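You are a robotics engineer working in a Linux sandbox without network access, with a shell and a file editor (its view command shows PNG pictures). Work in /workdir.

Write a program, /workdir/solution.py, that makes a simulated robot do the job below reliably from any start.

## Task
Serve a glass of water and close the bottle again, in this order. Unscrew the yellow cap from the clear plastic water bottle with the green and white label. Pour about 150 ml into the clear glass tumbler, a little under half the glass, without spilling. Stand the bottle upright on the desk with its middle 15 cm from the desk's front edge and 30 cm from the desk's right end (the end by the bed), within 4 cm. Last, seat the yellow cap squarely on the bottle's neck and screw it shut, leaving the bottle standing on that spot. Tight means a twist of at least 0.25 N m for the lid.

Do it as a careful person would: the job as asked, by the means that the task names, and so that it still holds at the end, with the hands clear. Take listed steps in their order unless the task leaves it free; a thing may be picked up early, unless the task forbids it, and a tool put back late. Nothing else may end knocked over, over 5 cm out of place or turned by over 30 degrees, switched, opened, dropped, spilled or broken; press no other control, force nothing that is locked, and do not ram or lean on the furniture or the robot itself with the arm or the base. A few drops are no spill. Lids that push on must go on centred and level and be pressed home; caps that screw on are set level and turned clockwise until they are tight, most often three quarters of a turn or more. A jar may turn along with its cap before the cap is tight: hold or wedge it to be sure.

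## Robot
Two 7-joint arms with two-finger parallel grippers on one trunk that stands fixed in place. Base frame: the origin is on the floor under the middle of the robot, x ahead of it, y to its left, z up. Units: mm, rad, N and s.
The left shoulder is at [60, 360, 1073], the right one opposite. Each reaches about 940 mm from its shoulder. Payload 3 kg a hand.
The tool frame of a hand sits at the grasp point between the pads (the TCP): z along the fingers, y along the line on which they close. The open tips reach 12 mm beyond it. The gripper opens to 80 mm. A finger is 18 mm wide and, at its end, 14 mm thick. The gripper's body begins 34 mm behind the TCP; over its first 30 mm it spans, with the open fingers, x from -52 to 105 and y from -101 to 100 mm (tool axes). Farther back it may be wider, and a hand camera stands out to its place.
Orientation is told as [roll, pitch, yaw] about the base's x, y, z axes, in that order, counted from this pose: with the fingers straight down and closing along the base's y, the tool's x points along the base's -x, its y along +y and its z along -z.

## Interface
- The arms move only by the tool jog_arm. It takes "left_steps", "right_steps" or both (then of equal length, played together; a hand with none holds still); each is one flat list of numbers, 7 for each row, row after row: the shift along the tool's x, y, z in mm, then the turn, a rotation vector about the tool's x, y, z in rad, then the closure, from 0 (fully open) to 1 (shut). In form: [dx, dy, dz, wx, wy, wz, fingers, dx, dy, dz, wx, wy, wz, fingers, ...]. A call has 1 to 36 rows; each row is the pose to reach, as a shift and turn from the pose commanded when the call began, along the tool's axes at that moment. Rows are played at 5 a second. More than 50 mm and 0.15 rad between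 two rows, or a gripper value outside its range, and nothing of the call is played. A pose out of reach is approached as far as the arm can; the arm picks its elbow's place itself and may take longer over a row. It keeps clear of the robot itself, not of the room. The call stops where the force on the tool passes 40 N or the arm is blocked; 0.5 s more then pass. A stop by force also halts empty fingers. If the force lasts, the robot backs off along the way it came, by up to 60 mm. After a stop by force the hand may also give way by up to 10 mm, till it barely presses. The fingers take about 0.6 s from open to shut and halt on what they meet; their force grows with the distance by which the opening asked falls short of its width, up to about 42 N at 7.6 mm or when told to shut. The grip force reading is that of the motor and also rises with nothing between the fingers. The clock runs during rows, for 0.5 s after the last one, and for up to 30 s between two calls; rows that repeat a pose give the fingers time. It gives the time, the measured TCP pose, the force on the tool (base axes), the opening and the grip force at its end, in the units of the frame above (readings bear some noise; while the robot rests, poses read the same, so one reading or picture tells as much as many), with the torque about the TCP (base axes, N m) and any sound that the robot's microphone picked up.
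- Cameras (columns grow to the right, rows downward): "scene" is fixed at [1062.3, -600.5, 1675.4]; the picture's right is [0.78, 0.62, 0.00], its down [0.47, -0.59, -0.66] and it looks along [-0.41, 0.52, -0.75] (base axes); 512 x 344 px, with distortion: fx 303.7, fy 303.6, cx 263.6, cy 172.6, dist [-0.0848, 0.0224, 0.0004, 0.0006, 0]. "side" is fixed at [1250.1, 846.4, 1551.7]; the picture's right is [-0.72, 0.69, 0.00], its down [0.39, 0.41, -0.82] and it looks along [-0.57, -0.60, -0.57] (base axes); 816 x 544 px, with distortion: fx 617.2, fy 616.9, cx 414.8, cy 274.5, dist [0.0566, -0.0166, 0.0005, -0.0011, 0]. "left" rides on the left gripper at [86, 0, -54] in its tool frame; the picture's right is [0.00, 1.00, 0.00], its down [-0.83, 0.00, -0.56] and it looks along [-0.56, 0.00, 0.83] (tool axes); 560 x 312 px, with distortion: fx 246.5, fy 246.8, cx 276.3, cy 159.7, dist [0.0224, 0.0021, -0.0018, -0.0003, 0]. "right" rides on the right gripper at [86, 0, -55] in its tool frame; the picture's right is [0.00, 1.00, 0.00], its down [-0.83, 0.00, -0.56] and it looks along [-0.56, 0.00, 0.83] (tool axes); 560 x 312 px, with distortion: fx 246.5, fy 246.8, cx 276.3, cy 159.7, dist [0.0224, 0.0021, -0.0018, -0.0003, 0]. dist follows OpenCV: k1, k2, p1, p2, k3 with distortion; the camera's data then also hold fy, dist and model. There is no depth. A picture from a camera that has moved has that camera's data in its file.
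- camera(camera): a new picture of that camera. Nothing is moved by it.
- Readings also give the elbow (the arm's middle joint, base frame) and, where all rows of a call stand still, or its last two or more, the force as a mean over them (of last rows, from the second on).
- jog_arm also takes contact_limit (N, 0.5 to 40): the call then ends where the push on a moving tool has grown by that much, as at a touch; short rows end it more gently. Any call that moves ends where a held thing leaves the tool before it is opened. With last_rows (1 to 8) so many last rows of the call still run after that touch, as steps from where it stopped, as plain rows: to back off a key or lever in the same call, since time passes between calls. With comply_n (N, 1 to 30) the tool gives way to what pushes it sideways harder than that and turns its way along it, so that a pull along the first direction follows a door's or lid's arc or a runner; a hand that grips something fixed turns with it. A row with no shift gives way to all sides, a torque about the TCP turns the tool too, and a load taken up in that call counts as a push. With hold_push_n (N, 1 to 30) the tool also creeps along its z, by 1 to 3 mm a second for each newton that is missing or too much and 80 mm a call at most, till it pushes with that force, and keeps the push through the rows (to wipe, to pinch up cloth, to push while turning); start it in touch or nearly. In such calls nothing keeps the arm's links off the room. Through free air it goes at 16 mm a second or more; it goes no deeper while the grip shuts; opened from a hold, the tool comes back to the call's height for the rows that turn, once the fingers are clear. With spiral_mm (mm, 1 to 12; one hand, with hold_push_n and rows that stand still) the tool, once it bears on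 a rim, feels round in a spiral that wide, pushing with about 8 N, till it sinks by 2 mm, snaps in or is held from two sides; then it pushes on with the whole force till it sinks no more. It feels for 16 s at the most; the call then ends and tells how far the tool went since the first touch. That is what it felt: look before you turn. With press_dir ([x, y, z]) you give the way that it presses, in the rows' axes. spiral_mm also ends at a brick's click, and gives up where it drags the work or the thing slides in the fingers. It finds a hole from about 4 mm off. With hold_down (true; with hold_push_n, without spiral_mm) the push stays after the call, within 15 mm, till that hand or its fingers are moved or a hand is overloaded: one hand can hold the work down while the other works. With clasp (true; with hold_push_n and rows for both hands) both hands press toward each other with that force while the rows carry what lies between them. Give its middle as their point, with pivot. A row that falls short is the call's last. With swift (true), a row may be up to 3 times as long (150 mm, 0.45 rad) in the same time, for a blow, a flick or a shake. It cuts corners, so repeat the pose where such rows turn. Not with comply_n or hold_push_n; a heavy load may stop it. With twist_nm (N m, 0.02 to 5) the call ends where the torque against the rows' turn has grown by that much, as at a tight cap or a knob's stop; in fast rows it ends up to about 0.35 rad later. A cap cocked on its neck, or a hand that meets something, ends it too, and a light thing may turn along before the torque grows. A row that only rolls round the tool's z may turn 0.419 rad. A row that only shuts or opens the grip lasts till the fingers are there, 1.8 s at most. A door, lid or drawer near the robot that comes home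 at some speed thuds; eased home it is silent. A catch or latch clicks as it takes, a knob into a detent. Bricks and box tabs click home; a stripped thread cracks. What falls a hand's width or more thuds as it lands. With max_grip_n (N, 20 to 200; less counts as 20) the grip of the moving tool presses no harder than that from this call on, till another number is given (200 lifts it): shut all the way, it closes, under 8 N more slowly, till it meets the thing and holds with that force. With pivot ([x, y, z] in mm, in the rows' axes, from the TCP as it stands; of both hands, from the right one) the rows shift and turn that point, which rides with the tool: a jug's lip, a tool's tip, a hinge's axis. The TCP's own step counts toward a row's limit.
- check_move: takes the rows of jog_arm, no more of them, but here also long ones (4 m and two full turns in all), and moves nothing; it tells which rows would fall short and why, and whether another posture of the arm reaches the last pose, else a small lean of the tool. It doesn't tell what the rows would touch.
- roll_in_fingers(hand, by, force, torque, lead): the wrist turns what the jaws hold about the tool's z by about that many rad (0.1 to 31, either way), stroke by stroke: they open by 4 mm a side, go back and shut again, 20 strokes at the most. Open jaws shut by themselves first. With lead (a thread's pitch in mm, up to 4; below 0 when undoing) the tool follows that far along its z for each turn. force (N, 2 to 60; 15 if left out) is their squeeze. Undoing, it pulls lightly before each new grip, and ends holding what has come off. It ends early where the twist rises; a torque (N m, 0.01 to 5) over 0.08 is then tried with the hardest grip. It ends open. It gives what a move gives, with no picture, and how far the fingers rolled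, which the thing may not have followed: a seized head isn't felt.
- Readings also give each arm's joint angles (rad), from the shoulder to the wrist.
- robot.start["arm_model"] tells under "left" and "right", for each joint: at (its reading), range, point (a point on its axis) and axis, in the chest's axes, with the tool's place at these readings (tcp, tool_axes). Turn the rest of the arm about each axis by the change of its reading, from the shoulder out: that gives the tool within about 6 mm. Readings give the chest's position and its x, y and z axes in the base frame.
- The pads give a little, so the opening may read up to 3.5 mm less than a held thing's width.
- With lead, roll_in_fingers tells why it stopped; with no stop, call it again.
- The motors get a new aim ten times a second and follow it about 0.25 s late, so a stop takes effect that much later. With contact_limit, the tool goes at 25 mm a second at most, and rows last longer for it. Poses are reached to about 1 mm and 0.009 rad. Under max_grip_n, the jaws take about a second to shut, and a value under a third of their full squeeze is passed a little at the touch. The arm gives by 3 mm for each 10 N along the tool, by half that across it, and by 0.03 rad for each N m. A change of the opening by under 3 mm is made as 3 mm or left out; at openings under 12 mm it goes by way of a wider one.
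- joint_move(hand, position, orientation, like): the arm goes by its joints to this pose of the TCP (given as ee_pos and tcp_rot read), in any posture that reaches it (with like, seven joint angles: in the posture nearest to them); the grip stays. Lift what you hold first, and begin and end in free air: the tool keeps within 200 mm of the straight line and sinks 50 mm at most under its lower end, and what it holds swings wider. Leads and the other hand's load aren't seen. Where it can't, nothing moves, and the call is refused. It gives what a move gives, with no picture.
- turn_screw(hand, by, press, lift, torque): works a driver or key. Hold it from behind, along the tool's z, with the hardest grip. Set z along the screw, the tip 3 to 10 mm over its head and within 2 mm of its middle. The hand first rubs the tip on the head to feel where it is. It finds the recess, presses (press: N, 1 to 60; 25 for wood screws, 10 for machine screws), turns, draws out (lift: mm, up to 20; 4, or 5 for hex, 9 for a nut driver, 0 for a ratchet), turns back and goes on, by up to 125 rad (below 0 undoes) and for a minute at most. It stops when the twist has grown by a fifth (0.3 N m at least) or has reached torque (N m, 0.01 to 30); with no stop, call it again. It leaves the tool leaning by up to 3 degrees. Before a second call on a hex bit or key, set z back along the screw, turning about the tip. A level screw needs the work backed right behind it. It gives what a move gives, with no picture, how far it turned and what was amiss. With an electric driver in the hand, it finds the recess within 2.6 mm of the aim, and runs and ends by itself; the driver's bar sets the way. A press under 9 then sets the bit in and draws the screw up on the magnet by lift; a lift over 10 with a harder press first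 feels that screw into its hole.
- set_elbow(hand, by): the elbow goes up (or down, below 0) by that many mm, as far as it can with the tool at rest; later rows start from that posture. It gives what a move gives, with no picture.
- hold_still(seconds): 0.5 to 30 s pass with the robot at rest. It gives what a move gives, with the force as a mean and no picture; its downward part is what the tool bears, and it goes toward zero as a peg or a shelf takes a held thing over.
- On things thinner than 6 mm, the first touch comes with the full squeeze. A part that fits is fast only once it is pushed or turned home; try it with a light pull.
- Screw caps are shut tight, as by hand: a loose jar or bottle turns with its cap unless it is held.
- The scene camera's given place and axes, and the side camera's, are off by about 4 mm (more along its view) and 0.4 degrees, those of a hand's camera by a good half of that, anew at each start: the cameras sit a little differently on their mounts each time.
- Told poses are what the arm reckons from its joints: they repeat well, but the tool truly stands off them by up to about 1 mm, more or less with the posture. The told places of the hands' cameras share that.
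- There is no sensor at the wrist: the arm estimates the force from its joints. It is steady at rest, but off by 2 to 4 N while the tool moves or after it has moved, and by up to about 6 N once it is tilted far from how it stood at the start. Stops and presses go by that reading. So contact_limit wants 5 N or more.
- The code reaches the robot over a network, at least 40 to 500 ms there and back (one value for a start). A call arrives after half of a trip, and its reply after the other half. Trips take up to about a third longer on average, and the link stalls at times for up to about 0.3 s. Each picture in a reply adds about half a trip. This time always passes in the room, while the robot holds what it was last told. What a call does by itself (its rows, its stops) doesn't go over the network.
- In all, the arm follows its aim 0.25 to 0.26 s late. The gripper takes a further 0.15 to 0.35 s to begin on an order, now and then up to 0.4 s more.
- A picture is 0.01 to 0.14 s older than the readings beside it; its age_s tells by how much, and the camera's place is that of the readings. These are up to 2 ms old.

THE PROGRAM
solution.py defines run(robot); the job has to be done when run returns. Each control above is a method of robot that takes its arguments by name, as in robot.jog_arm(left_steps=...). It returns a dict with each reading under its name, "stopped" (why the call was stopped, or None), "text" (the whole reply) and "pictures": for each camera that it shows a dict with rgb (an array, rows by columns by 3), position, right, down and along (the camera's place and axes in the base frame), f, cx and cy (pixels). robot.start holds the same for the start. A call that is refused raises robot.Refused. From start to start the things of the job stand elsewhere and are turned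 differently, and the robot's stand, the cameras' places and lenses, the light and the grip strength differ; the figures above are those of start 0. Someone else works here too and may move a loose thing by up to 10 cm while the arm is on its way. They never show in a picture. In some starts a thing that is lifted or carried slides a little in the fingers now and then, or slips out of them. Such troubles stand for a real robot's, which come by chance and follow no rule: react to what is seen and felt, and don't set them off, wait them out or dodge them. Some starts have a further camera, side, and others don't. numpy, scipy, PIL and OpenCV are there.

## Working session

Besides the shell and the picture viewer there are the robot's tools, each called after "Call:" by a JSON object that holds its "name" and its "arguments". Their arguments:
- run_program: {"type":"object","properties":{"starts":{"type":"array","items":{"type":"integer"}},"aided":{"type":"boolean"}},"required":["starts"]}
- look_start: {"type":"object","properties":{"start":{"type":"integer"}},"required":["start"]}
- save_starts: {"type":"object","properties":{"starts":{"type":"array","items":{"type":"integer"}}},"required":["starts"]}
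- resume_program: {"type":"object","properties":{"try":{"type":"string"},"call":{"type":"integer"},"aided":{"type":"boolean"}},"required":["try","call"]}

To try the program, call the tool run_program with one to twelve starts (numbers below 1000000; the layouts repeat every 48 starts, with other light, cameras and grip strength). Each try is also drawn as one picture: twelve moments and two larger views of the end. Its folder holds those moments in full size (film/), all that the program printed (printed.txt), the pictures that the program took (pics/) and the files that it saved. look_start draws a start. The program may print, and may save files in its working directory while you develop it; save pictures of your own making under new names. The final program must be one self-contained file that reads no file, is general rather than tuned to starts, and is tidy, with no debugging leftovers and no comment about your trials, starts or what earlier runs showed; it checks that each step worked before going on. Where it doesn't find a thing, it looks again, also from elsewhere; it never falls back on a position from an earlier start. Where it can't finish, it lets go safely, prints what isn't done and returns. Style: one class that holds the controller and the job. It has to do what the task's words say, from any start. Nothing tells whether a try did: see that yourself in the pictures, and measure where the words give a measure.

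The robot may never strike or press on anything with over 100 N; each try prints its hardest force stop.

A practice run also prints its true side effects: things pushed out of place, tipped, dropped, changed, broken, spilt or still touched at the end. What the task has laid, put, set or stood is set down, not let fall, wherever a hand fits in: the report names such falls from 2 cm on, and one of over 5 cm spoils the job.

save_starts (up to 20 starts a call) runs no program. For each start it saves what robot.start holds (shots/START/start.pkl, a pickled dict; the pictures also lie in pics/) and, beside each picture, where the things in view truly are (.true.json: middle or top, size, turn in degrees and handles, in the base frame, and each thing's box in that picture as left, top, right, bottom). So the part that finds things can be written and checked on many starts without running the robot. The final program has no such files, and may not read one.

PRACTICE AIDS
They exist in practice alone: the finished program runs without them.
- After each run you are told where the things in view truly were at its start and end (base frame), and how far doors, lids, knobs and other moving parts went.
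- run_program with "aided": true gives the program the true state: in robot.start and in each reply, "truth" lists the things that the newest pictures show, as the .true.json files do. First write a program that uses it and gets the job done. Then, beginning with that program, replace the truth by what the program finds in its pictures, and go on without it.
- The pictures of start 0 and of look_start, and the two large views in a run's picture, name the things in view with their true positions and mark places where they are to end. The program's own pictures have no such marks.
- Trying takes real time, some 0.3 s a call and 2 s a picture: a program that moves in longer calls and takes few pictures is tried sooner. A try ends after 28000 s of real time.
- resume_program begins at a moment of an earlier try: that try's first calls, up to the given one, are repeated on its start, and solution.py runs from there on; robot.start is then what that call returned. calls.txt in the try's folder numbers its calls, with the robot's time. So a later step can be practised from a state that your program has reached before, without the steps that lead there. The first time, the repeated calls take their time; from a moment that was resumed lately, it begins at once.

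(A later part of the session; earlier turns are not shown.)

View /workdir/view/m1.png

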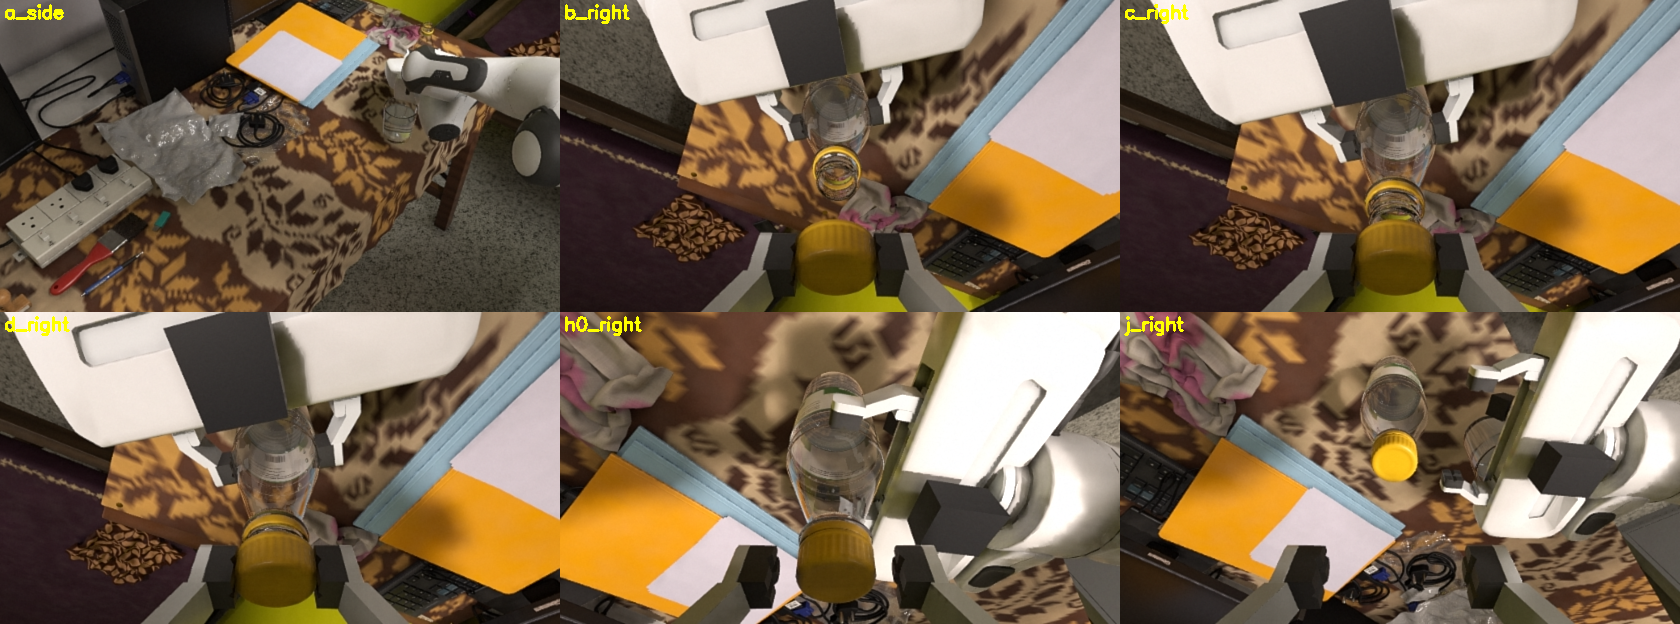

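```bash
mkdir -p /workdir/src; cd /workdir/src; cat > a_head.py <<'E'
"""Serve a glass of water and close the bottle again.

The left hand holds the bottle from the side (its camera below the fingers) and pours.
The right hand turns the cap from above and keeps it meanwhile; its camera watches the desk.
All lengths are in mm and in the base frame unless a comment says otherwise.
"""
import itertools

import cv2
import numpy as np
from scipy import ndimage, optimize
from scipy.spatial.transform import Rotation

LEFT, RIGHT = "left", "right"
UP = np.array([0.0, 0.0, 1.0])
FINGERS_DOWN = np.diag([-1.0, 1.0, -1.0])

# The job.
POUR_ML = 150.0
SPOT_FROM_CORNER = np.array([150.0, 300.0])
SPOT_LEEWAY = 32.0
TIGHT_NM = 0.45

# The room and the things. Heights of things count from the desk top.
DESK_Z = 780.0
FREE_DEPTH = 270.0  # behind this strip along the front edge lies clutter
CLUTTER_HEIGHT = 65.0
TALL_DEPTH = 430.0  # from here on stand the computer and the monitors
GLASS_HEIGHT, GLASS_RIM, GLASS_FOOT = 92.0, 39.0, 31.0
BOTTLE_HEIGHT, BOTTLE_RADIUS, MOUTH_RADIUS = 213.0, 32.0, 12.0
CAP_TOP, CAP_HEIGHT, CAP_RADIUS = 216.5, 13.0, 16.0
THREAD_PITCH = 3.0

# How the things are held. The open bottle buckles in a hard grip.
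HOLD_HEIGHT, HOLD_SHORT, HOLD_PITCH = 132.0, 3.0, 0.14
BOTTLE_GRIP_N, CAP_GRIP_N = 20, 30
CAP_HOLD_HEIGHT = 213.5
LOW_LIFT, HIGH_LIFT = 20.0, 115.0

# Balls (x, y, z, radius) that fill the bottle, the hand and the arm's links, each in its own axes.
BOTTLE_BALLS = np.array(
    [(0, 0, z, 32) for z in (32, 60, 88, 112, 132)] + [(0, 0, 160, 25), (0, 0, 180, 18), (0, 0, 199, 17)]
    + [(22 * np.cos(a), 22 * np.sin(a), 9, 9) for a in np.arange(8) * np.pi / 4], float)
HAND_BALLS = np.array(
    [(x, y, z, 10) for x, z in ((-13, -44), (13, -44), (-22, -85), (22, -85)) for y in np.linspace(-91, 91, 7)]
    + [(0, y, z, 11) for y, z in ((-45, 1), (45, 1), (-55, -22), (55, -22))]
    + [(86, 0, -62, 24), (56, 0, -86, 12), (-34, 0, -60, 22), (0, 0, -122, 45), (0, 0, -165, 45), (0, 0, -215, 46)],
    float)
WRIST_BALLS = np.array([(0, -5, 0, 50), (-50, 0, 5, 45)], float)
FOREARM_BALLS = np.array([(0, 0, -380, 85), (0, 0, -300, 60), (0, 0, -230, 58), (0, 40, -180, 45), (0, 75, -120, 38),
                          (0, 80, -60, 38), (0, 75, 0, 55), (0, 30, 0, 55)], float)


class WaterServer:
    """Holds the controller and the job."""

    def __init__(self, robot):
        self.robot = robot
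        self.state = {}
        self.commanded = {}
        self.take_reply(robot.start, resync=(LEFT, RIGHT))
        self.closure = {LEFT: 0.0, RIGHT: 0.0}
        models, chest = robot.start["arm_model"], np.array(robot.start["chest position"])
        self.shoulder = {hand: chest + model["point"][0] for hand, model in models.items()}
        self.handedness = {hand: np.sign(model["axis"][0][2]) for hand, model in models.items()}
        self.limits = np.array(models[LEFT]["range"])
        self.corner = None  # the desk's front right corner
        self.glass = None
        self.bottle = None
        self.heading = None  # the way the left fingers point while they hold the upright bottle
        self.holding = False
        self.slide = 0.0  # how far the bottle has sunk in the fingers
        self.poured = 0.0

E
cat > b_geom.py <<'E'
    # ---------------------------------------------------------------- geometry

    @staticmethod
    def turn(axis, angle):
        """Rotation matrices about the x (0), y (1) or z (2) axis."""
        angle = np.asarray(angle, float)
        matrix = np.zeros(angle.shape + (3, 3))
        i, j = (axis + 1) % 3, (axis + 2) % 3
        matrix[..., axis, axis] = 1
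        matrix[..., i, i] = matrix[..., j, j] = np.cos(angle)
        matrix[..., j, i] = np.sin(angle)
        matrix[..., i, j] = -np.sin(angle)
        return matrix

    @staticmethod
    def way(angle):
        return np.stack([np.cos(angle), np.sin(angle)], -1)

    @staticmethod
    def bearing(vector):
        return np.arctan2(vector[..., 1], vector[..., 0])

    @staticmethod
    def wrap(angle):
        return (angle + np.pi) % (2 * np.pi) - np.pi

    @staticmethod
    def at_height(place, height):
        """Points that lie so high over these places on the desk."""
        x, y, z = np.broadcast_arrays(place[..., 0], place[..., 1], DESK_Z + np.asarray(height, float))
        return np.stack([x, y, z], -1)

    @staticmethod
    def placed(balls, origin, axes):
        centres = origin[..., None, :] + balls[:, :3] @ np.swapaxes(axes, -1, -2)
        return np.concatenate([centres, np.broadcast_to(balls[:, 3:], centres.shape[:-1] + (1,))], -1)

    @staticmethod
    def line(start, end, steps):
        """Poses on the straight way between two poses, without the first."""
        share = np.arange(1, steps + 1)[:, None] / steps
        swing = Rotation.from_matrix(end[1] @ start[1].T).as_rotvec()
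        return start[0] + share * (end[0] - start[0]), Rotation.from_rotvec(share * swing).as_matrix() @ start[1]

    def chain(self, poses, steps):
        parts = [self.line(a, b, steps) for a, b in zip(poses, poses[1:])]
        return np.concatenate([part[0] for part in parts]), np.concatenate([part[1] for part in parts])

    def from_above(self, yaw, lean=0.0):
        """Tool axes with the fingers down, leaning towards the way the hand's camera looks."""
        return self.turn(2, yaw) @ self.turn(1, -np.asarray(lean)) @ FINGERS_DOWN

    def hold_pose(self, foot, axes):
        """The left tool's pose for a held bottle with this foot and these axes (x: heading, z: to the mouth)."""
        grip = np.array([-HOLD_SHORT, 0.0, HOLD_HEIGHT + self.slide])
        return foot + axes @ grip, axes @ self.turn(1, np.pi / 2 + HOLD_PITCH)

    def held_bottle(self, position, axes):
        """The foot and the axes of the bottle that the left tool holds in this pose."""
        axes = axes @ self.turn(1, -np.pi / 2 - HOLD_PITCH)
        return position - axes @ np.array([-HOLD_SHORT, 0.0, HOLD_HEIGHT + self.slide]), axes

    def upright_pose(self, place, heading, lift=0.0):
        return self.hold_pose(self.at_height(place, lift), self.turn(2, heading))

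    # ---------------------------------------------------------------- the arms' model

    def links(self, hand, joints):
        """The links' axes, and the places of elbow, wrist and tool, at these joint angles."""
        axes, frame = [], np.eye(3)
        for i in range(7):
            step = self.turn(1, joints[..., i]) if i % 2 else self.turn(2, self.handedness[hand] * joints[..., i])
            frame = frame @ step
            axes.append(frame)
        elbow = self.shoulder[hand] + axes[2] @ [82.5, 0, 316]
        wrist = elbow + axes[3] @ [-82.5, 0, 384]
        return axes, elbow, wrist, wrist + axes[5] @ [-88, 0, 207]

    def arm_balls(self, hand, joints):
        axes, _, wrist, tool = self.links(hand, joints)
        return np.concatenate([self.placed(HAND_BALLS, tool, axes[6]), self.placed(WRIST_BALLS, wrist, axes[5]),
                               self.placed(FOREARM_BALLS, wrist, axes[4])], -2)

    def follow(self, hand, joints, positions, axes):
        """Predicts the postures along several paths, which the arm takes by the least change of its joints.

        Returns the postures and, for each, by how much the tool misses its pose.
        """
        low, high = self.limits[:, 0] + 0.04, self.limits[:, 1] - 0.04
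        low[3] = 0.6  # just short of the stretched elbow
        joints = np.broadcast_to(joints, (len(positions), 7))
        postures, misses = [], []
        for k in range(positions.shape[1]):
            for _ in range(4):
                frames, elbow, wrist, tool = self.links(hand, joints)
                shift = positions[:, k] - tool
                swing = Rotation.from_matrix(axes[:, k] @ np.swapaxes(frames[6], 1, 2)).as_rotvec()
                miss = np.linalg.norm(shift, axis=1) + 200 * np.linalg.norm(swing, axis=1)
                if miss.max() < 0.3:
                    break
                hinges = np.stack([frame[..., 1] if i % 2 else self.handedness[hand] * frame[..., 2]
                                   for i, frame in enumerate(frames)], 1)
                pivots = np.stack(np.broadcast_arrays(*[self.shoulder[hand]] * 3, elbow, wrist, wrist, tool), 1)
                rows = np.concatenate([np.cross(hinges, tool[:, None] - pivots) / 1000, hinges], 2)
                error = np.concatenate([shift / 1000, swing], 1)[..., None]
                for _ in range(2):
                    change = (rows @ np.linalg.solve(np.swapaxes(rows, 1, 2) @ rows + 2e-5 * np.eye(6), error))[..., 0]
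                    stuck = ((joints <= low) & (change < 0)) | ((joints >= high) & (change > 0))
                    rows = rows * ~stuck[..., None]
                change /= np.maximum(1, np.abs(change).max(1, keepdims=True) / 0.35)
                joints = np.clip(joints + change, low, high)
            postures.append(joints)
            misses.append(miss)
        return np.stack(postures, 1), np.stack(misses, 1)

    def side_posture(self, side, position, axes):
        """A left-arm posture for a level hand, its wrist above the hand and bent to one side (+1 or -1)."""
        seed = np.array([0.0, 0.7, 0.0, 1.9, 2.2 * side, 1.0, -2.9])
        seed[0] = -self.bearing(position - self.shoulder[LEFT])
        frames, _, _, tool = self.links(LEFT, seed)
        path = self.line((tool, frames[6]), (position, axes), 8)
        return self.follow(LEFT, seed, path[0][None], path[1][None])[0][0, -1]

    # ---------------------------------------------------------------- clearances

    def floor_under(self, balls):
        """The height of the desk, or of what may stand on it, under these balls."""
        depth = balls[..., 0] + 0.7 * balls[..., 3] - self.corner[0]
        floor = np.where(depth > -40, DESK_Z, 0.0)
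        return floor + CLUTTER_HEIGHT * np.clip((depth - FREE_DEPTH) / 60, 0, 1) + 500 * (depth > TALL_DEPTH)

    def gap_to_desk(self, balls):
        return (balls[..., 2] - balls[..., 3] - self.floor_under(balls)).min(-1)

    @staticmethod
    def gap_to_column(balls, place, radius, height):
        beside = np.linalg.norm(balls[..., :2] - place, axis=-1) - radius
        above = balls[..., 2] - DESK_Z - height
        distance = np.hypot(np.maximum(beside, 0), np.maximum(above, 0)) + np.minimum(np.maximum(beside, above), 0)
        return (distance - balls[..., 3]).min(-1)

    def gap_to_glass(self, balls):
        return self.gap_to_column(balls, self.glass, GLASS_RIM + 1, GLASS_HEIGHT)

    @staticmethod
    def gap_between(balls, others):
        centres, other_centres = balls[..., :3], others[:, :3]
        squares = (centres ** 2).sum(-1)[..., None] - 2 * centres @ other_centres.T + (other_centres ** 2).sum(-1)
        return (np.sqrt(np.maximum(squares, 0)) - balls[..., 3:] - others[:, 3]).min((-1, -2))

    def rate(self, hand, joints, positions, axes, loaded=False, avoid=None):
        """How much room several paths leave the arm (below 0: none), and the postures along them."""
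        postures, misses = self.follow(hand, joints, positions, axes)
        balls = self.arm_balls(hand, postures)
        room = np.minimum(self.gap_to_desk(balls), self.gap_to_glass(balls))
        if loaded:
            room = np.minimum(room, self.gap_to_glass(self.placed(BOTTLE_BALLS, *self.held_bottle(positions, axes))))
        if avoid is not None:
            room = np.minimum(room, [self.gap_between(path, avoid) - 10 for path in balls])
        to_limit = np.minimum(postures - self.limits[:, 0], self.limits[:, 1] - postures).min(-1)
        ease = np.minimum(6 + 60 * to_limit, 6 + 60 * (postures[..., 3] - 0.6))
        return np.minimum(np.minimum(room, ease), 40 - 25 * misses).min(1), postures

E
cat > c_ctrl.py <<'E'
    # ---------------------------------------------------------------- the controller

    def take_reply(self, reply, resync=()):
        self.state.update({name: value for name, value in reply.items() if name != "pictures"})
        for hand in resync:
            self.commanded[hand] = self.pose(hand)
        return reply

    def pose(self, hand):
        axes = Rotation.from_euler("xyz", self.state[hand + "_tcp_rot"]).as_matrix() @ FINGERS_DOWN
        return np.array(self.state[hand + "_ee_pos"], float), axes

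    def joints(self, hand):
        return np.array(self.state[hand + "_joint angles"], float)

    def opening(self, hand):
        return self.state[hand + "_grip_width"]

    def play(self, hand, positions, axes, **options):
        """Jogs the tool through these poses. Returns why it was stopped, or None."""
        for first in range(0, len(positions), 36):
            origin, frame = self.commanded[hand]
            part, part_axes = positions[first:first + 36], axes[first:first + 36]
            rows = np.column_stack([(part - origin) @ frame, Rotation.from_matrix(frame.T @ part_axes).as_rotvec(),
                                    np.full(len(part), self.closure[hand])])
            reply = self.take_reply(self.robot.jog_arm(**{hand + "_steps": rows.ravel().tolist()}, **options))
            self.commanded[hand] = part[-1], part_axes[-1]
            if reply["stopped"] or np.linalg.norm(self.pose(hand)[0] - part[-1]) > 5:
                self.commanded[hand] = self.pose(hand)
            if reply["stopped"]:
                return reply["stopped"]
        return None

    def move(self, hand, *poses, speed=180.0, turn_speed=0.6, **options):
        """Moves on straight lines through these poses (mm/s, rad/s). Returns why it was stopped, or None."""
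        poses = [self.commanded[hand], *poses]
        parts = []
        for start, end in zip(poses, poses[1:]):
            seconds = max(np.linalg.norm(end[0] - start[0]) / speed,
                          Rotation.from_matrix(end[1] @ start[1].T).magnitude() / turn_speed)
            parts.append(self.line(start, end, max(1, int(np.ceil(5 * seconds - 0.01)))))
        return self.play(hand, *(np.concatenate(column) for column in zip(*parts)), **options)

    def shift(self, hand, offset, **options):
        position, axes = self.commanded[hand]
        return self.move(hand, (position + offset, axes), **options)

    def travel(self, hand, *poses, **options):
        """A move through free air, which has to arrive."""
        stopped = self.move(hand, *poses, **options)
        if stopped or np.linalg.norm(self.pose(hand)[0] - poses[-1][0]) > 8:
            raise RuntimeError(f"the {hand} hand did not arrive ({stopped or 'out of reach'})")

    def grip(self, hand, closure, force=None):
        self.closure[hand] = closure
        options = {} if force is None else {"max_grip_n": force}
        self.take_reply(self.robot.jog_arm(**{hand + "_steps": [0.0] * 6 + [closure]}, **options))
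        return self.opening(hand)

    def swing(self, hand, pose, posture):
        """Goes to a pose in free air by the joints, into a posture like this one."""
        orientation = Rotation.from_matrix(pose[1] @ FINGERS_DOWN).as_euler("xyz")
        reply = self.robot.joint_move(hand=hand, position=pose[0].tolist(), orientation=orientation.tolist(),
                                      like=posture.tolist())
        self.take_reply(reply, resync=(hand,))
        if reply["stopped"]:
            raise RuntimeError(f"the {hand} arm was stopped on its way ({reply['stopped']})")

    def roll(self, angle, torque, lead):
        """Turns the cap, stroke by stroke. Returns how far the fingers rolled and why they stopped."""
        reply = self.robot.roll_in_fingers(hand=RIGHT, by=angle, force=20, torque=torque, lead=lead)
        self.take_reply(reply, resync=(RIGHT,))
        self.closure[RIGHT] = 1.0 if self.holds_cap() else 1 - self.opening(RIGHT) / 80
        return abs(float(reply["fingers rolled"])), reply["stopped"] or ""

    def holds_cap(self):
        return 24 < self.opening(RIGHT) < 2 * CAP_RADIUS + 2

    def holds_bottle(self):
        return 44 < self.opening(LEFT) < 2 * BOTTLE_RADIUS + 2

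    def picture(self, camera):
        return self.take_reply(self.robot.camera(camera=camera))["pictures"][camera]

E
cat > d_plan.py <<'E'
    # ---------------------------------------------------------------- planning the left arm

    def heading_at(self, place, skew):
        """The heading that lies so far to the left of the line from the left shoulder to this place."""
        return self.bearing(place - self.shoulder[LEFT][:2]) + skew

    def arm_side(self):
        return np.sign(self.joints(LEFT)[4])

    def posture_on_arrival(self, joints, places, headings, lift=LOW_LIFT):
        """The left arm's postures after it has carried the bottle to each of these places and headings."""
        frames, _, _, tool = self.links(LEFT, joints)
        start, axes = self.held_bottle(tool, frames[6])
        skew = self.wrap(self.bearing(axes[:, 0]) - self.heading_at(start[:2], 0))
        share = np.linspace(0, 1, 9)[1:]
        route = start[:2] + share[:, None] * (places[:, None] - start[:2])
        skews = skew + share * (self.wrap(headings - self.heading_at(places, 0))[:, None] - skew)
        return self.follow(LEFT, joints, *self.upright_pose(route, self.heading_at(route, skews), lift))[0][:, -1]

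    def approach_poses(self, place, heading):
        """The way to the standing bottle: high up behind it, down to its height, and at it."""
        at_bottle, axes = self.upright_pose(place, heading)
        behind = at_bottle - np.append(115 * self.way(heading), -10)
        return [(behind + 190 * UP, axes), (behind, axes), (at_bottle, axes)]

    def plan_grasp(self, side):
        """The best heading for taking the bottle: (room, heading, first posture, last posture)."""
        skews = np.radians(np.arange(14, 76, 6))
        headings = self.heading_at(self.bottle, -side * skews)
        ways = [self.approach_poses(self.bottle, heading) for heading in headings]
        postures = np.array([self.side_posture(side, *way[1]) for way in ways])
        rises = [self.line(way[1], way[0], 5) for way in ways]
        postures = self.follow(LEFT, postures, *map(np.array, zip(*rises)))[0][:, -1]
        room, along = self.rate(LEFT, postures, *map(np.array, zip(*[self.chain(way, 6) for way in ways])))
        best = np.argmax(np.minimum(room, 22) - 8 * np.abs(skews - 0.6))
        return room[best], headings[best], postures[best], along[best, -1]

    def plan_stand(self, joints, places, costs):
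        """The best of these places, and a heading, for standing the bottle: (room, place, heading, posture)."""
        skews = -np.sign(joints[4]) * np.radians(np.arange(12, 60, 5))
        index = np.repeat(np.arange(len(places)), len(skews))
        skews, places, costs = np.tile(skews, len(places)), places[index], costs[index]
        headings = self.heading_at(places, skews)
        postures = self.posture_on_arrival(joints, places, headings)
        lifts = np.array([LOW_LIFT, LOW_LIFT / 2, 0.0, 0.0])
        poses = self.upright_pose(places[:, None], np.repeat(headings[:, None], len(lifts), 1), lifts)
        room, along = self.rate(LEFT, postures, *poses, loaded=True)
        best = np.argmax(np.minimum(room, 10) * 3 + np.minimum(room, 22) * 0.5 - costs - 4 * np.abs(np.abs(skews) - 0.5))
        return room[best], places[best], headings[best], along[best, -1]

    def cap_in_reach(self, places, spare=0.0):
        return np.linalg.norm(places - self.shoulder[RIGHT][:2], axis=-1) < 776 - spare

    def plan_work_spot(self, joints):
        """A free place on the desk where both hands reach the bottle."""
        grid = np.array(list(itertools.product(np.arange(55, FREE_DEPTH - 40, 35), np.arange(200, 900, 35))))
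        places = np.vstack([self.bottle, self.corner + grid])
        free = (self.cap_in_reach(places, 8) & (np.linalg.norm(places - self.glass, axis=1) > 115)
                & (np.linalg.norm(places - self.corner - SPOT_FROM_CORNER, axis=1) > 80))
        costs = np.linalg.norm(places[free] - self.bottle, axis=1) / 40
        return self.plan_stand(joints, places[free], costs)

    def plan_final_spot(self, joints):
        """The place nearest to the one asked for where both hands reach the bottle, clear of the glass."""
        rings = [radius * self.way(np.arange(count) * 2 * np.pi / count)
                 for radius, count in ((0, 1), (9, 8), (17, 12), (25, 16), (SPOT_LEEWAY, 20))]
        offsets = np.concatenate(rings)
        offsets = offsets[self.cap_in_reach(self.corner + SPOT_FROM_CORNER + offsets)]
        if not len(offsets):
            raise RuntimeError("the right hand cannot reach the bottle's spot")
        return self.plan_stand(joints, self.corner + SPOT_FROM_CORNER + offsets, (offsets ** 2).sum(1) / 90)

    def pour_poses(self, plan, tilts):
        """The left tool's poses, and the lip's heights, as the bottle tips to its left towards the glass.

        The plan holds the hand's heading, the way of the tip from that heading, and how far the lip keeps
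        to the hand's side of the glass's middle.
        """
        heading, veer, aside = plan
        grid = np.radians(np.arange(0, 101, 2))
        tips = self.turn(2, heading + veer) @ self.turn(1, grid) @ self.turn(2, -veer)
        lip = np.append(MOUTH_RADIUS * self.way(veer), BOTTLE_HEIGHT)
        back = np.interp(np.degrees(grid), [0, 24, 52], [92, 70, 12])
        lips = self.glass - back[:, None] * self.way(heading + veer) + aside * self.way(heading + veer + np.pi / 2)
        feet = self.at_height(lips, 0) - tips @ lip
        balls = np.concatenate([self.placed(BOTTLE_BALLS, feet, tips),
                                self.placed(HAND_BALLS, *self.hold_pose(feet, tips))], 1)
        beside = np.maximum(np.linalg.norm(balls[..., :2] - self.glass, axis=-1) - GLASS_RIM - 1, 0)
        reach = (balls[..., 3] + 11) ** 2 - beside ** 2
        over_glass = np.where(reach > 0, DESK_Z + GLASS_HEIGHT + np.sqrt(np.abs(reach)), 0)
        heights = (np.maximum(over_glass, self.floor_under(balls) + balls[..., 3] + 16) - balls[..., 2]).max(1)
        heights = np.maximum(heights, GLASS_HEIGHT + 20)
        heights[0] = max(heights[0], BOTTLE_HEIGHT + LOW_LIFT)
        heights = (heights[None] - 110 * np.abs(grid[:, None] - grid[None])).max(1)
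        feet[:, 2] += heights
        feet = np.stack([np.interp(tilts, grid, column) for column in feet.T], -1)
        tips = self.turn(2, heading + veer) @ self.turn(1, tilts) @ self.turn(2, -veer)
        return (*self.hold_pose(feet, tips), np.interp(tilts, grid, heights))

    def plan_pour(self, joints):
        """The best way to tip the bottle over the glass: (room, plan, postures)."""
        skews = -np.sign(joints[4]) * np.radians(np.arange(5, 80, 7))
        plans = np.array([(self.heading_at(self.glass, skew), veer, aside) for skew in skews
                          for veer in np.radians([70, 80, 90]) for aside in (0, 7, 14)])
        tilts = np.radians(np.arange(0, 97, 6))
        positions, axes, heights = map(np.array, zip(*[self.pour_poses(plan, tilts) for plan in plans]))
        feet = self.held_bottle(positions[:, 0], axes[:, 0])[0]
        postures = self.posture_on_arrival(joints, feet[:, :2], plans[:, 0])
        room, along = self.rate(LEFT, postures, positions, axes, loaded=True)
        fall = heights[:, tilts > 1.25].mean(1) - GLASS_HEIGHT
        off_desk = np.maximum(self.corner[0] + 35 - feet[:, 0], 0)
        costs = fall / 8 + plans[:, 2] / 4 + 10 * np.abs(plans[:, 1] - np.radians(80)) + off_desk / 30
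        best = np.argmax(3 * np.minimum(room, 10) - costs)
        return room[best], plans[best], along[best]

    def plan_route(self, place, heading):
        """The held bottle's way to a place: low over the desk and round the glass if it can, else over it."""
        start = self.held_bottle(*self.commanded[LEFT])[0]
        skew = self.wrap(self.heading - self.heading_at(start[:2], 0))
        end_skew = self.wrap(heading - self.heading_at(place, 0))
        ring = np.concatenate([self.glass + radius * self.way(np.arange(12) * np.pi / 6) for radius in (108, 150)])
        ring = ring[ring[:, 0] < self.corner[0] + FREE_DEPTH - 25]
        detours = [[]] + [[a] for a in ring] + [[a, b] for a in ring for b in ring if 40 < np.linalg.norm(a - b) < 160]
        routes, lengths = [], []
        for detour in detours:
            corners = np.array([start[:2], *detour, place])
            run = np.append(0, np.cumsum(np.linalg.norm(np.diff(corners, axis=0), axis=1) + 1e-6))
            routes.append(np.stack([np.interp(np.linspace(0, run[-1], 25), run, c) for c in corners.T], -1))
            lengths.append(run[-1])
        routes, lengths = np.array(routes + routes[:1]), np.array(lengths + lengths[:1])
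        lifts = np.append(np.full(len(detours), LOW_LIFT), HIGH_LIFT)
        headings = self.heading_at(routes, np.linspace(skew, end_skew, 25))
        positions, axes = self.upright_pose(routes, headings, lifts[:, None])
        room = self.rate(LEFT, self.joints(LEFT), positions, axes, loaded=True)[0]
        off_desk = np.maximum(self.corner[0] + 35 - routes[..., 0], 0).max(1)
        best = np.argmax(3 * np.minimum(room, 10) + 0.5 * np.minimum(room, 22) - lengths / 60 - lifts / 8 - off_desk / 5)
        if room[best] < 0:
            raise RuntimeError("there is no way to carry the bottle past the glass")
        return positions[best], axes[best]

    def choose_side(self):
        """The side to which the left wrist is best bent for the whole job."""
        scores = {}
        for side in (1, -1):
            room, _, _, posture = self.plan_grasp(side)
            later = self.plan_pour(posture)[0], self.plan_final_spot(posture)[0]
            scores[side] = 100 * min(room, 4) + sum(min(value, 10) for value in (room, *later)) + side
        return max(scores, key=scores.get)

    # ---------------------------------------------------------------- planning the right arm

    def left_side_balls(self, postures=None):
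        """What the right arm keeps clear of: the left arm in these postures, and the bottle."""
        postures = np.atleast_2d(self.joints(LEFT) if postures is None else postures)
        balls = [self.arm_balls(LEFT, postures).reshape(-1, 4)]
        if self.holding:
            frames, _, _, tool = self.links(LEFT, postures)
            balls.append(self.placed(BOTTLE_BALLS, *self.held_bottle(tool, frames[6])).reshape(-1, 4))
        elif self.bottle is not None:
            balls.append(self.placed(BOTTLE_BALLS, self.at_height(self.bottle, 0), np.eye(3)))
        return np.concatenate(balls)

    def right_ways(self, goals):
        """For each goal pose the best way of the right hand there: (room, ways, last postures)."""
        position, axes = self.commanded[RIGHT]
        home = self.shoulder[RIGHT] + [470, 60, 90]
        ways = []
        for goal in goals:
            level = max(position[2], goal[0][2], DESK_Z + 290)
            rise, drop = np.append(position[:2], level), np.append(goal[0][:2], level)
            half = self.half_turn(axes, goal[1])
            ways += [[(position + share * (goal[0] - position), turned)
                      for share, turned in ((0.1, axes), (0.5, half), (0.9, goal[1]))] + [goal],
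                     [(rise, axes), ((rise + drop) / 2, half), (drop, goal[1]), goal],
                     [(rise, axes), (home, half), (drop, goal[1]), goal]]
        paths = [self.chain([(position, axes), *way], 6) for way in ways]
        room, postures = self.rate(RIGHT, self.joints(RIGHT), *map(np.array, zip(*paths)), avoid=self.left_side_balls())
        best = 3 * np.arange(len(goals)) + np.argmax(np.minimum(room.reshape(-1, 3), 20) - [0, 1, 2], 1)
        return room[best], [ways[i] for i in best], postures[best, -1]

    def half_turn(self, axes, goal_axes):
        """Tool axes halfway between two, going round the way that does not wind the right wrist up."""
        yaws = [self.wrap(self.bearing(a[:, 1]) - np.pi / 2 - 1.0) + 1.0 for a in (axes, goal_axes)]
        leans = [self.turn(2, -yaw) @ a for yaw, a in zip(yaws, (axes, goal_axes))]
        return self.turn(2, np.mean(yaws)) @ Rotation.from_matrix(leans).mean().as_matrix()

    def view_pose(self, target, yaw, elevation, distance):
        """The right tool's pose whose camera sees a point from there, clear of the fingers."""
        axes = self.from_above(yaw, np.pi / 2 - elevation - np.radians(30))
        camera = target - distance * np.append(np.cos(elevation) * self.way(yaw), -np.sin(elevation))
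        return camera - axes @ [86, 0, -55], axes

    def plan_view(self, target, elevation, distance, left_postures=None, unlike=()):
        """A way to a pose from which the right camera sees a point well while the left arm takes these postures."""
        views = np.array(list(itertools.product(np.radians(np.arange(-90, 181, 22.5)),
                                                elevation + np.array([-0.17, 0, 0.2]),
                                                distance * np.array([1, 1.3, 1.7, 2.2]))))
        goals = [self.view_pose(target, *view) for view in views]
        positions, axes = map(np.array, zip(*goals))
        obstacles = self.left_side_balls(left_postures)
        cameras = positions + axes @ [86, 0, -55]
        rays = target + np.linspace(0.12, 1, 16)[:, None] * (cameras[:, None] - target)
        sight = self.gap_between(np.concatenate([rays, np.zeros(rays.shape[:2] + (1,))], -1), obstacles)
        costs = (views[:, 2] / distance * 8 + 12 * np.abs(views[:, 1] - elevation) + np.maximum(42 - sight, 0)
                 + np.linalg.norm(positions - self.commanded[RIGHT][0], axis=1) / 150)
        for camera in unlike:
            costs += np.maximum(200 - np.linalg.norm(cameras - camera, axis=1), 0) / 5
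        wrists = positions - 207 * axes[..., 2]
        hands = self.placed(HAND_BALLS, positions, axes)
        possible = ((np.linalg.norm(wrists - self.shoulder[RIGHT], axis=1) < 790) & (self.gap_to_desk(hands) > 15)
                    & (self.gap_between(hands, obstacles) > 25))
        chosen = np.flatnonzero(possible)[np.argsort(costs[possible])[:40]]
        if len(chosen):
            room, ways, postures = self.right_ways([goals[i] for i in chosen])
            room = np.minimum(room, self.gap_between(self.arm_balls(RIGHT, postures), obstacles) - 15)
            best = np.argmax(np.where(room > 4, np.minimum(room, 15) - costs[chosen], -np.inf))
            if room[best] > 4:
                return ways[best]
        return None

E
cd ..; cat > build.py <<'E'
import sys
parts=['a_head','b_geom','c_ctrl','d_plan','e_see','f_job']
import os
src=''.join(open(f'src/{p}.py').read() for p in parts if os.path.exists(f'src/{p}.py'))
open('core.py','w').write(src)
open('solution.py','w').write(src+''.join('\n\n'+open(f).read() for f in sys.argv[1:]))
E
cat > offl.py <<'E'
import pickle, json, glob, numpy as np, time, sys
import core
from core import *
np.set_printoptions(precision=2,suppress=True,linewidth=200)
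class Fake:
    def __init__(s,i): s.start=pickle.load(open(f'shots/{i}/start.pkl','rb'))
def truth(i):
    th={}
    for f in glob.glob(f'shots/{i}/pics/*.true.json'):
        for t in json.load(open(f))['things']: th[t['name']]=t
    return np.array(th['water bottle']['centre'][:2]),np.array(th['tumbler']['centre'][:2]),np.array(th['front desk strip']['top'][:2])-[135,665]
def make(i):
    w=WaterServer(Fake(i));w.bottle,w.glass,w.corner=truth(i);return w
if __name__=='__main__':
  for i in range(36):
    w=make(i);t=time.time();s=f'{i:2d} '
    for side in (1,-1):
        g=w.plan_grasp(side);k=w.plan_work_spot(g[3]);p=w.plan_pour(k[3]);f=w.plan_final_spot(p[2][0])
        h=w.pour_poses(p[1],np.radians([70.,85]))[2]-92
        s+=f'| {side:+d} g{g[0]:4.0f} w{k[0]:4.0f} p{p[0]:4.0f} ({np.degrees(p[1][0]):4.0f} {np.degrees(p[1][1]):.0f} {p[1][2]:2.0f} h{h[0]:3.0f}{h[1]:3.0f}) f{f[0]:4.0f} off{np.linalg.norm(f[1]-w.corner-SPOT_FROM_CORNER):3.0f} '
    print(s,f'{time.time()-t:.1f}s')
E
python3 build.py; python3 offl.py
```

```text
 0 | +1 g  31 w  31 p  10 ( -64 80 14 h 47 20) f  31 off  0 | -1 g  15 w  31 p-1919 ( -33 80 14 h 47 20) f  27 off  0  0.7s
 1 | +1 g  31 w  31 p  11 (-114 80  0 h 54 26) f  20 off  0 | -1 g  16 w  28 p   8 ( -13 80  0 h 54 26) f   9 off 25  0.6s
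 2 | +1 g  30 w  31 p  11 ( -43 80  0 h 54 26) f  31 off  0 | -1 g  17 w  31 p  11 (  -5 90 14 h 72 44) f  23 off  0  0.6s
 3 | +1 g  31 w  31 p  11 ( -47 80  0 h 54 26) f  22 off  0 | -1 g  16 w  31 p   6 ( -23 90 14 h 72 44) f  24 off  0  0.6s
 4 | +1 g  31 w  20 p  11 ( -46 80  0 h 54 26) f  17 off 17 | -1 g  15 w  27 p  10 (  -1 80 14 h 47 20) f  13 off 25  0.4s
 5 | +1 g  31 w  20 p  10 ( -49 80  0 h 54 26) f  21 off  0 | -1 g  15 w  31 p  11 (  -4 80  0 h 54 26) f  20 off  0  0.5s
 6 | +1 g  31 w  19 p  11 ( -55 80  0 h 54 26) f  21 off  0 | -1 g  15 w  31 p  11 (  -3 80  0 h 54 26) f  23 off  0  0.5s
 7 | +1 g  31 w  20 p  11 ( -37 80  0 h 54 26) f  31 off  0 | -1 g  15 w  31 p  11 (  22 80  0 h 54 26) f  25 off  0  0.6s
 8 | +1 g  31 w  31 p  11 ( -58 80  0 h 54 26) f   6 off 32 | -1 g  16 w  31 p  11 ( -13 90 14 h 72 44) f-299 off 32  0.5s
 9 | +1 g  31 w  22 p  10 ( -42 80  0 h 54 26) f  31 off  0 | -1 g  17 w  31 p  11 (   3 80  0 h 54 26) f  23 off  0  0.5s
10 | +1 g  23 w  31 p  10 ( -48 80  0 h 54 26) f  18 off  9 | -1 g  -1 w  22 p   8 (  -3 80  0 h 54 26) f  16 off 17  0.6s
11 | +1 g  31 w  20 p  11 ( -45 80  0 h 54 26) f  17 off 17 | -1 g  15 w  28 p  10 (   0 80  7 h 52 23) f  13 off 25  0.4s
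12 | +1 g  29 w  28 p  11 (-107 80  0 h 54 26) f  17 off  9 | -1 g  18 w  28 p  11 (  -6 80  0 h 54 26) f  20 off  0  0.5s
13 | +1 g  31 w  31 p  11 ( -94 80  0 h 54 26) f  20 off  0 | -1 g  18 w  31 p   8 ( -21 70  0 h 47 20) f  28 off  0  0.6s
14 | +1 g  31 w  23 p  11 (-105 80  0 h 54 26) f  18 off  9 | -1 g  15 w  23 p  11 (  -4 80  0 h 54 26) f  14 off 17  0.6s
15 | +1 g  31 w  31 p  11 ( -41 80  0 h 54 26) f  31 off 25 | -1 g  15 w  31 p   8 (   4 70  0 h 47 20) f  30 off 25  0.4s
16 | +1 g  31 w  25 p  11 ( -50 80  0 h 54 26) f  22 off  0 | -1 g  17 w  22 p  11 (   2 80  0 h 54 26) f  26 off  0  0.5s
17 | +1 g  31 w  31 p  11 ( -59 80  0 h 54 26) f  22 off 17 | -1 g  14 w  31 p   8 ( -21 90 14 h 72 44) f  14 off 17  0.6s
18 | +1 g  31 w  31 p  11 (-103 80  0 h 54 26) f  22 off  0 | -1 g  14 w  31 p   8 ( -16 70  0 h 47 20) f  24 off  0  0.5s
19 | +1 g  31 w  31 p  11 ( -58 80  0 h 54 26) f  31 off  0 | -1 g  15 w  31 p  10 (   1 80 14 h 47 20) f  22 off  0  0.5s
20 | +1 g  31 w  31 p  11 ( -72 80  0 h 54 26) f  17 off  9 | -1 g  15 w  31 p   8 ( -20 70  0 h 47 20) f  14 off 17  0.5s
21 | +1 g  31 w  31 p  11 ( -65 80  0 h 54 26) f  31 off 25 | -1 g  15 w  31 p   8 (   1 70  0 h 47 20) f  29 off 25  0.4s
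22 | +1 g  31 w  31 p  11 ( -95 80  0 h 54 26) f  20 off  0 | -1 g  15 w  31 p  10 (  -1 80  0 h 54 26) f  25 off  0  0.5s
23 | +1 g  31 w  20 p  11 ( -55 80  0 h 54 26) f  21 off  0 | -1 g  14 w  23 p  11 (  -3 80  0 h 54 26) f  22 off  0  0.5s
24 | +1 g  31 w  31 p  11 ( -48 80  0 h 54 26) f  17 off 17 | -1 g  15 w  31 p   6 ( -17 70  7 h 38 20) f  12 off 25  0.4s
25 | +1 g  31 w  31 p  11 ( -80 80  0 h 54 26) f  31 off  0 | -1 g  21 w  31 p   8 (  -7 70  0 h 47 20) f  22 off  0  0.6s
26 | +1 g  31 w  31 p  11 ( -49 80  0 h 54 26) f  20 off  0 | -1 g  15 w  31 p  10 (  -4 80  0 h 54 26) f  28 off  0  0.5s
27 | +1 g  31 w  24 p  11 ( -46 80  0 h 54 26) f  31 off  0 | -1 g  18 w  31 p  11 (   6 80  0 h 54 26) f  21 off  0  0.5s
28 | +1 g  31 w  31 p  11 ( -63 80  0 h 54 26) f  22 off 17 | -1 g  17 w  31 p-1293 ( -18 70 14 h 38 20) f  15 off 17  0.6s
29 | +1 g  31 w  31 p  11 ( -65 80  0 h 54 26) f  31 off  0 | -1 g  15 w  31 p  11 (   8 80  0 h 54 26) f  23 off  0  0.6s
30 | +1 g  31 w  22 p  11 ( -51 80  0 h 54 26) f  22 off  0 | -1 g  17 w  23 p  10 (   8 80  0 h 54 26) f  27 off  0  0.5s
31 | +1 g  31 w  22 p  11 (-107 80  0 h 54 26) f  18 off  0 | -1 g  15 w  23 p  11 (  -6 80  0 h 54 26) f  24 off  0  0.5s
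32 | +1 g  31 w  23 p  11 ( -47 80  0 h 54 26) f  31 off  0 | -1 g  15 w  31 p  11 (   5 80  0 h 54 26) f  25 off  0  0.5s
33 | +1 g  31 w  31 p  10 ( -37 80  0 h 54 26) f  17 off 17 | -1 g  17 w  26 p-1436 ( -20 80 14 h 47 20) f  15 off 25  0.4s
34 | +1 g  31 w  31 p  11 ( -53 80  0 h 54 26) f  13 off 25 | -1 g  17 w  31 p   8 ( -15 70  0 h 47 20) f  15 off 17  0.5s
35 | +1 g  31 w  31 p  11 ( -67 80  0 h 54 26) f  24 off  0 | -1 g  16 w  31 p   8 (  -8 70  0 h 47 20) f  23 off  0  0.5s
```

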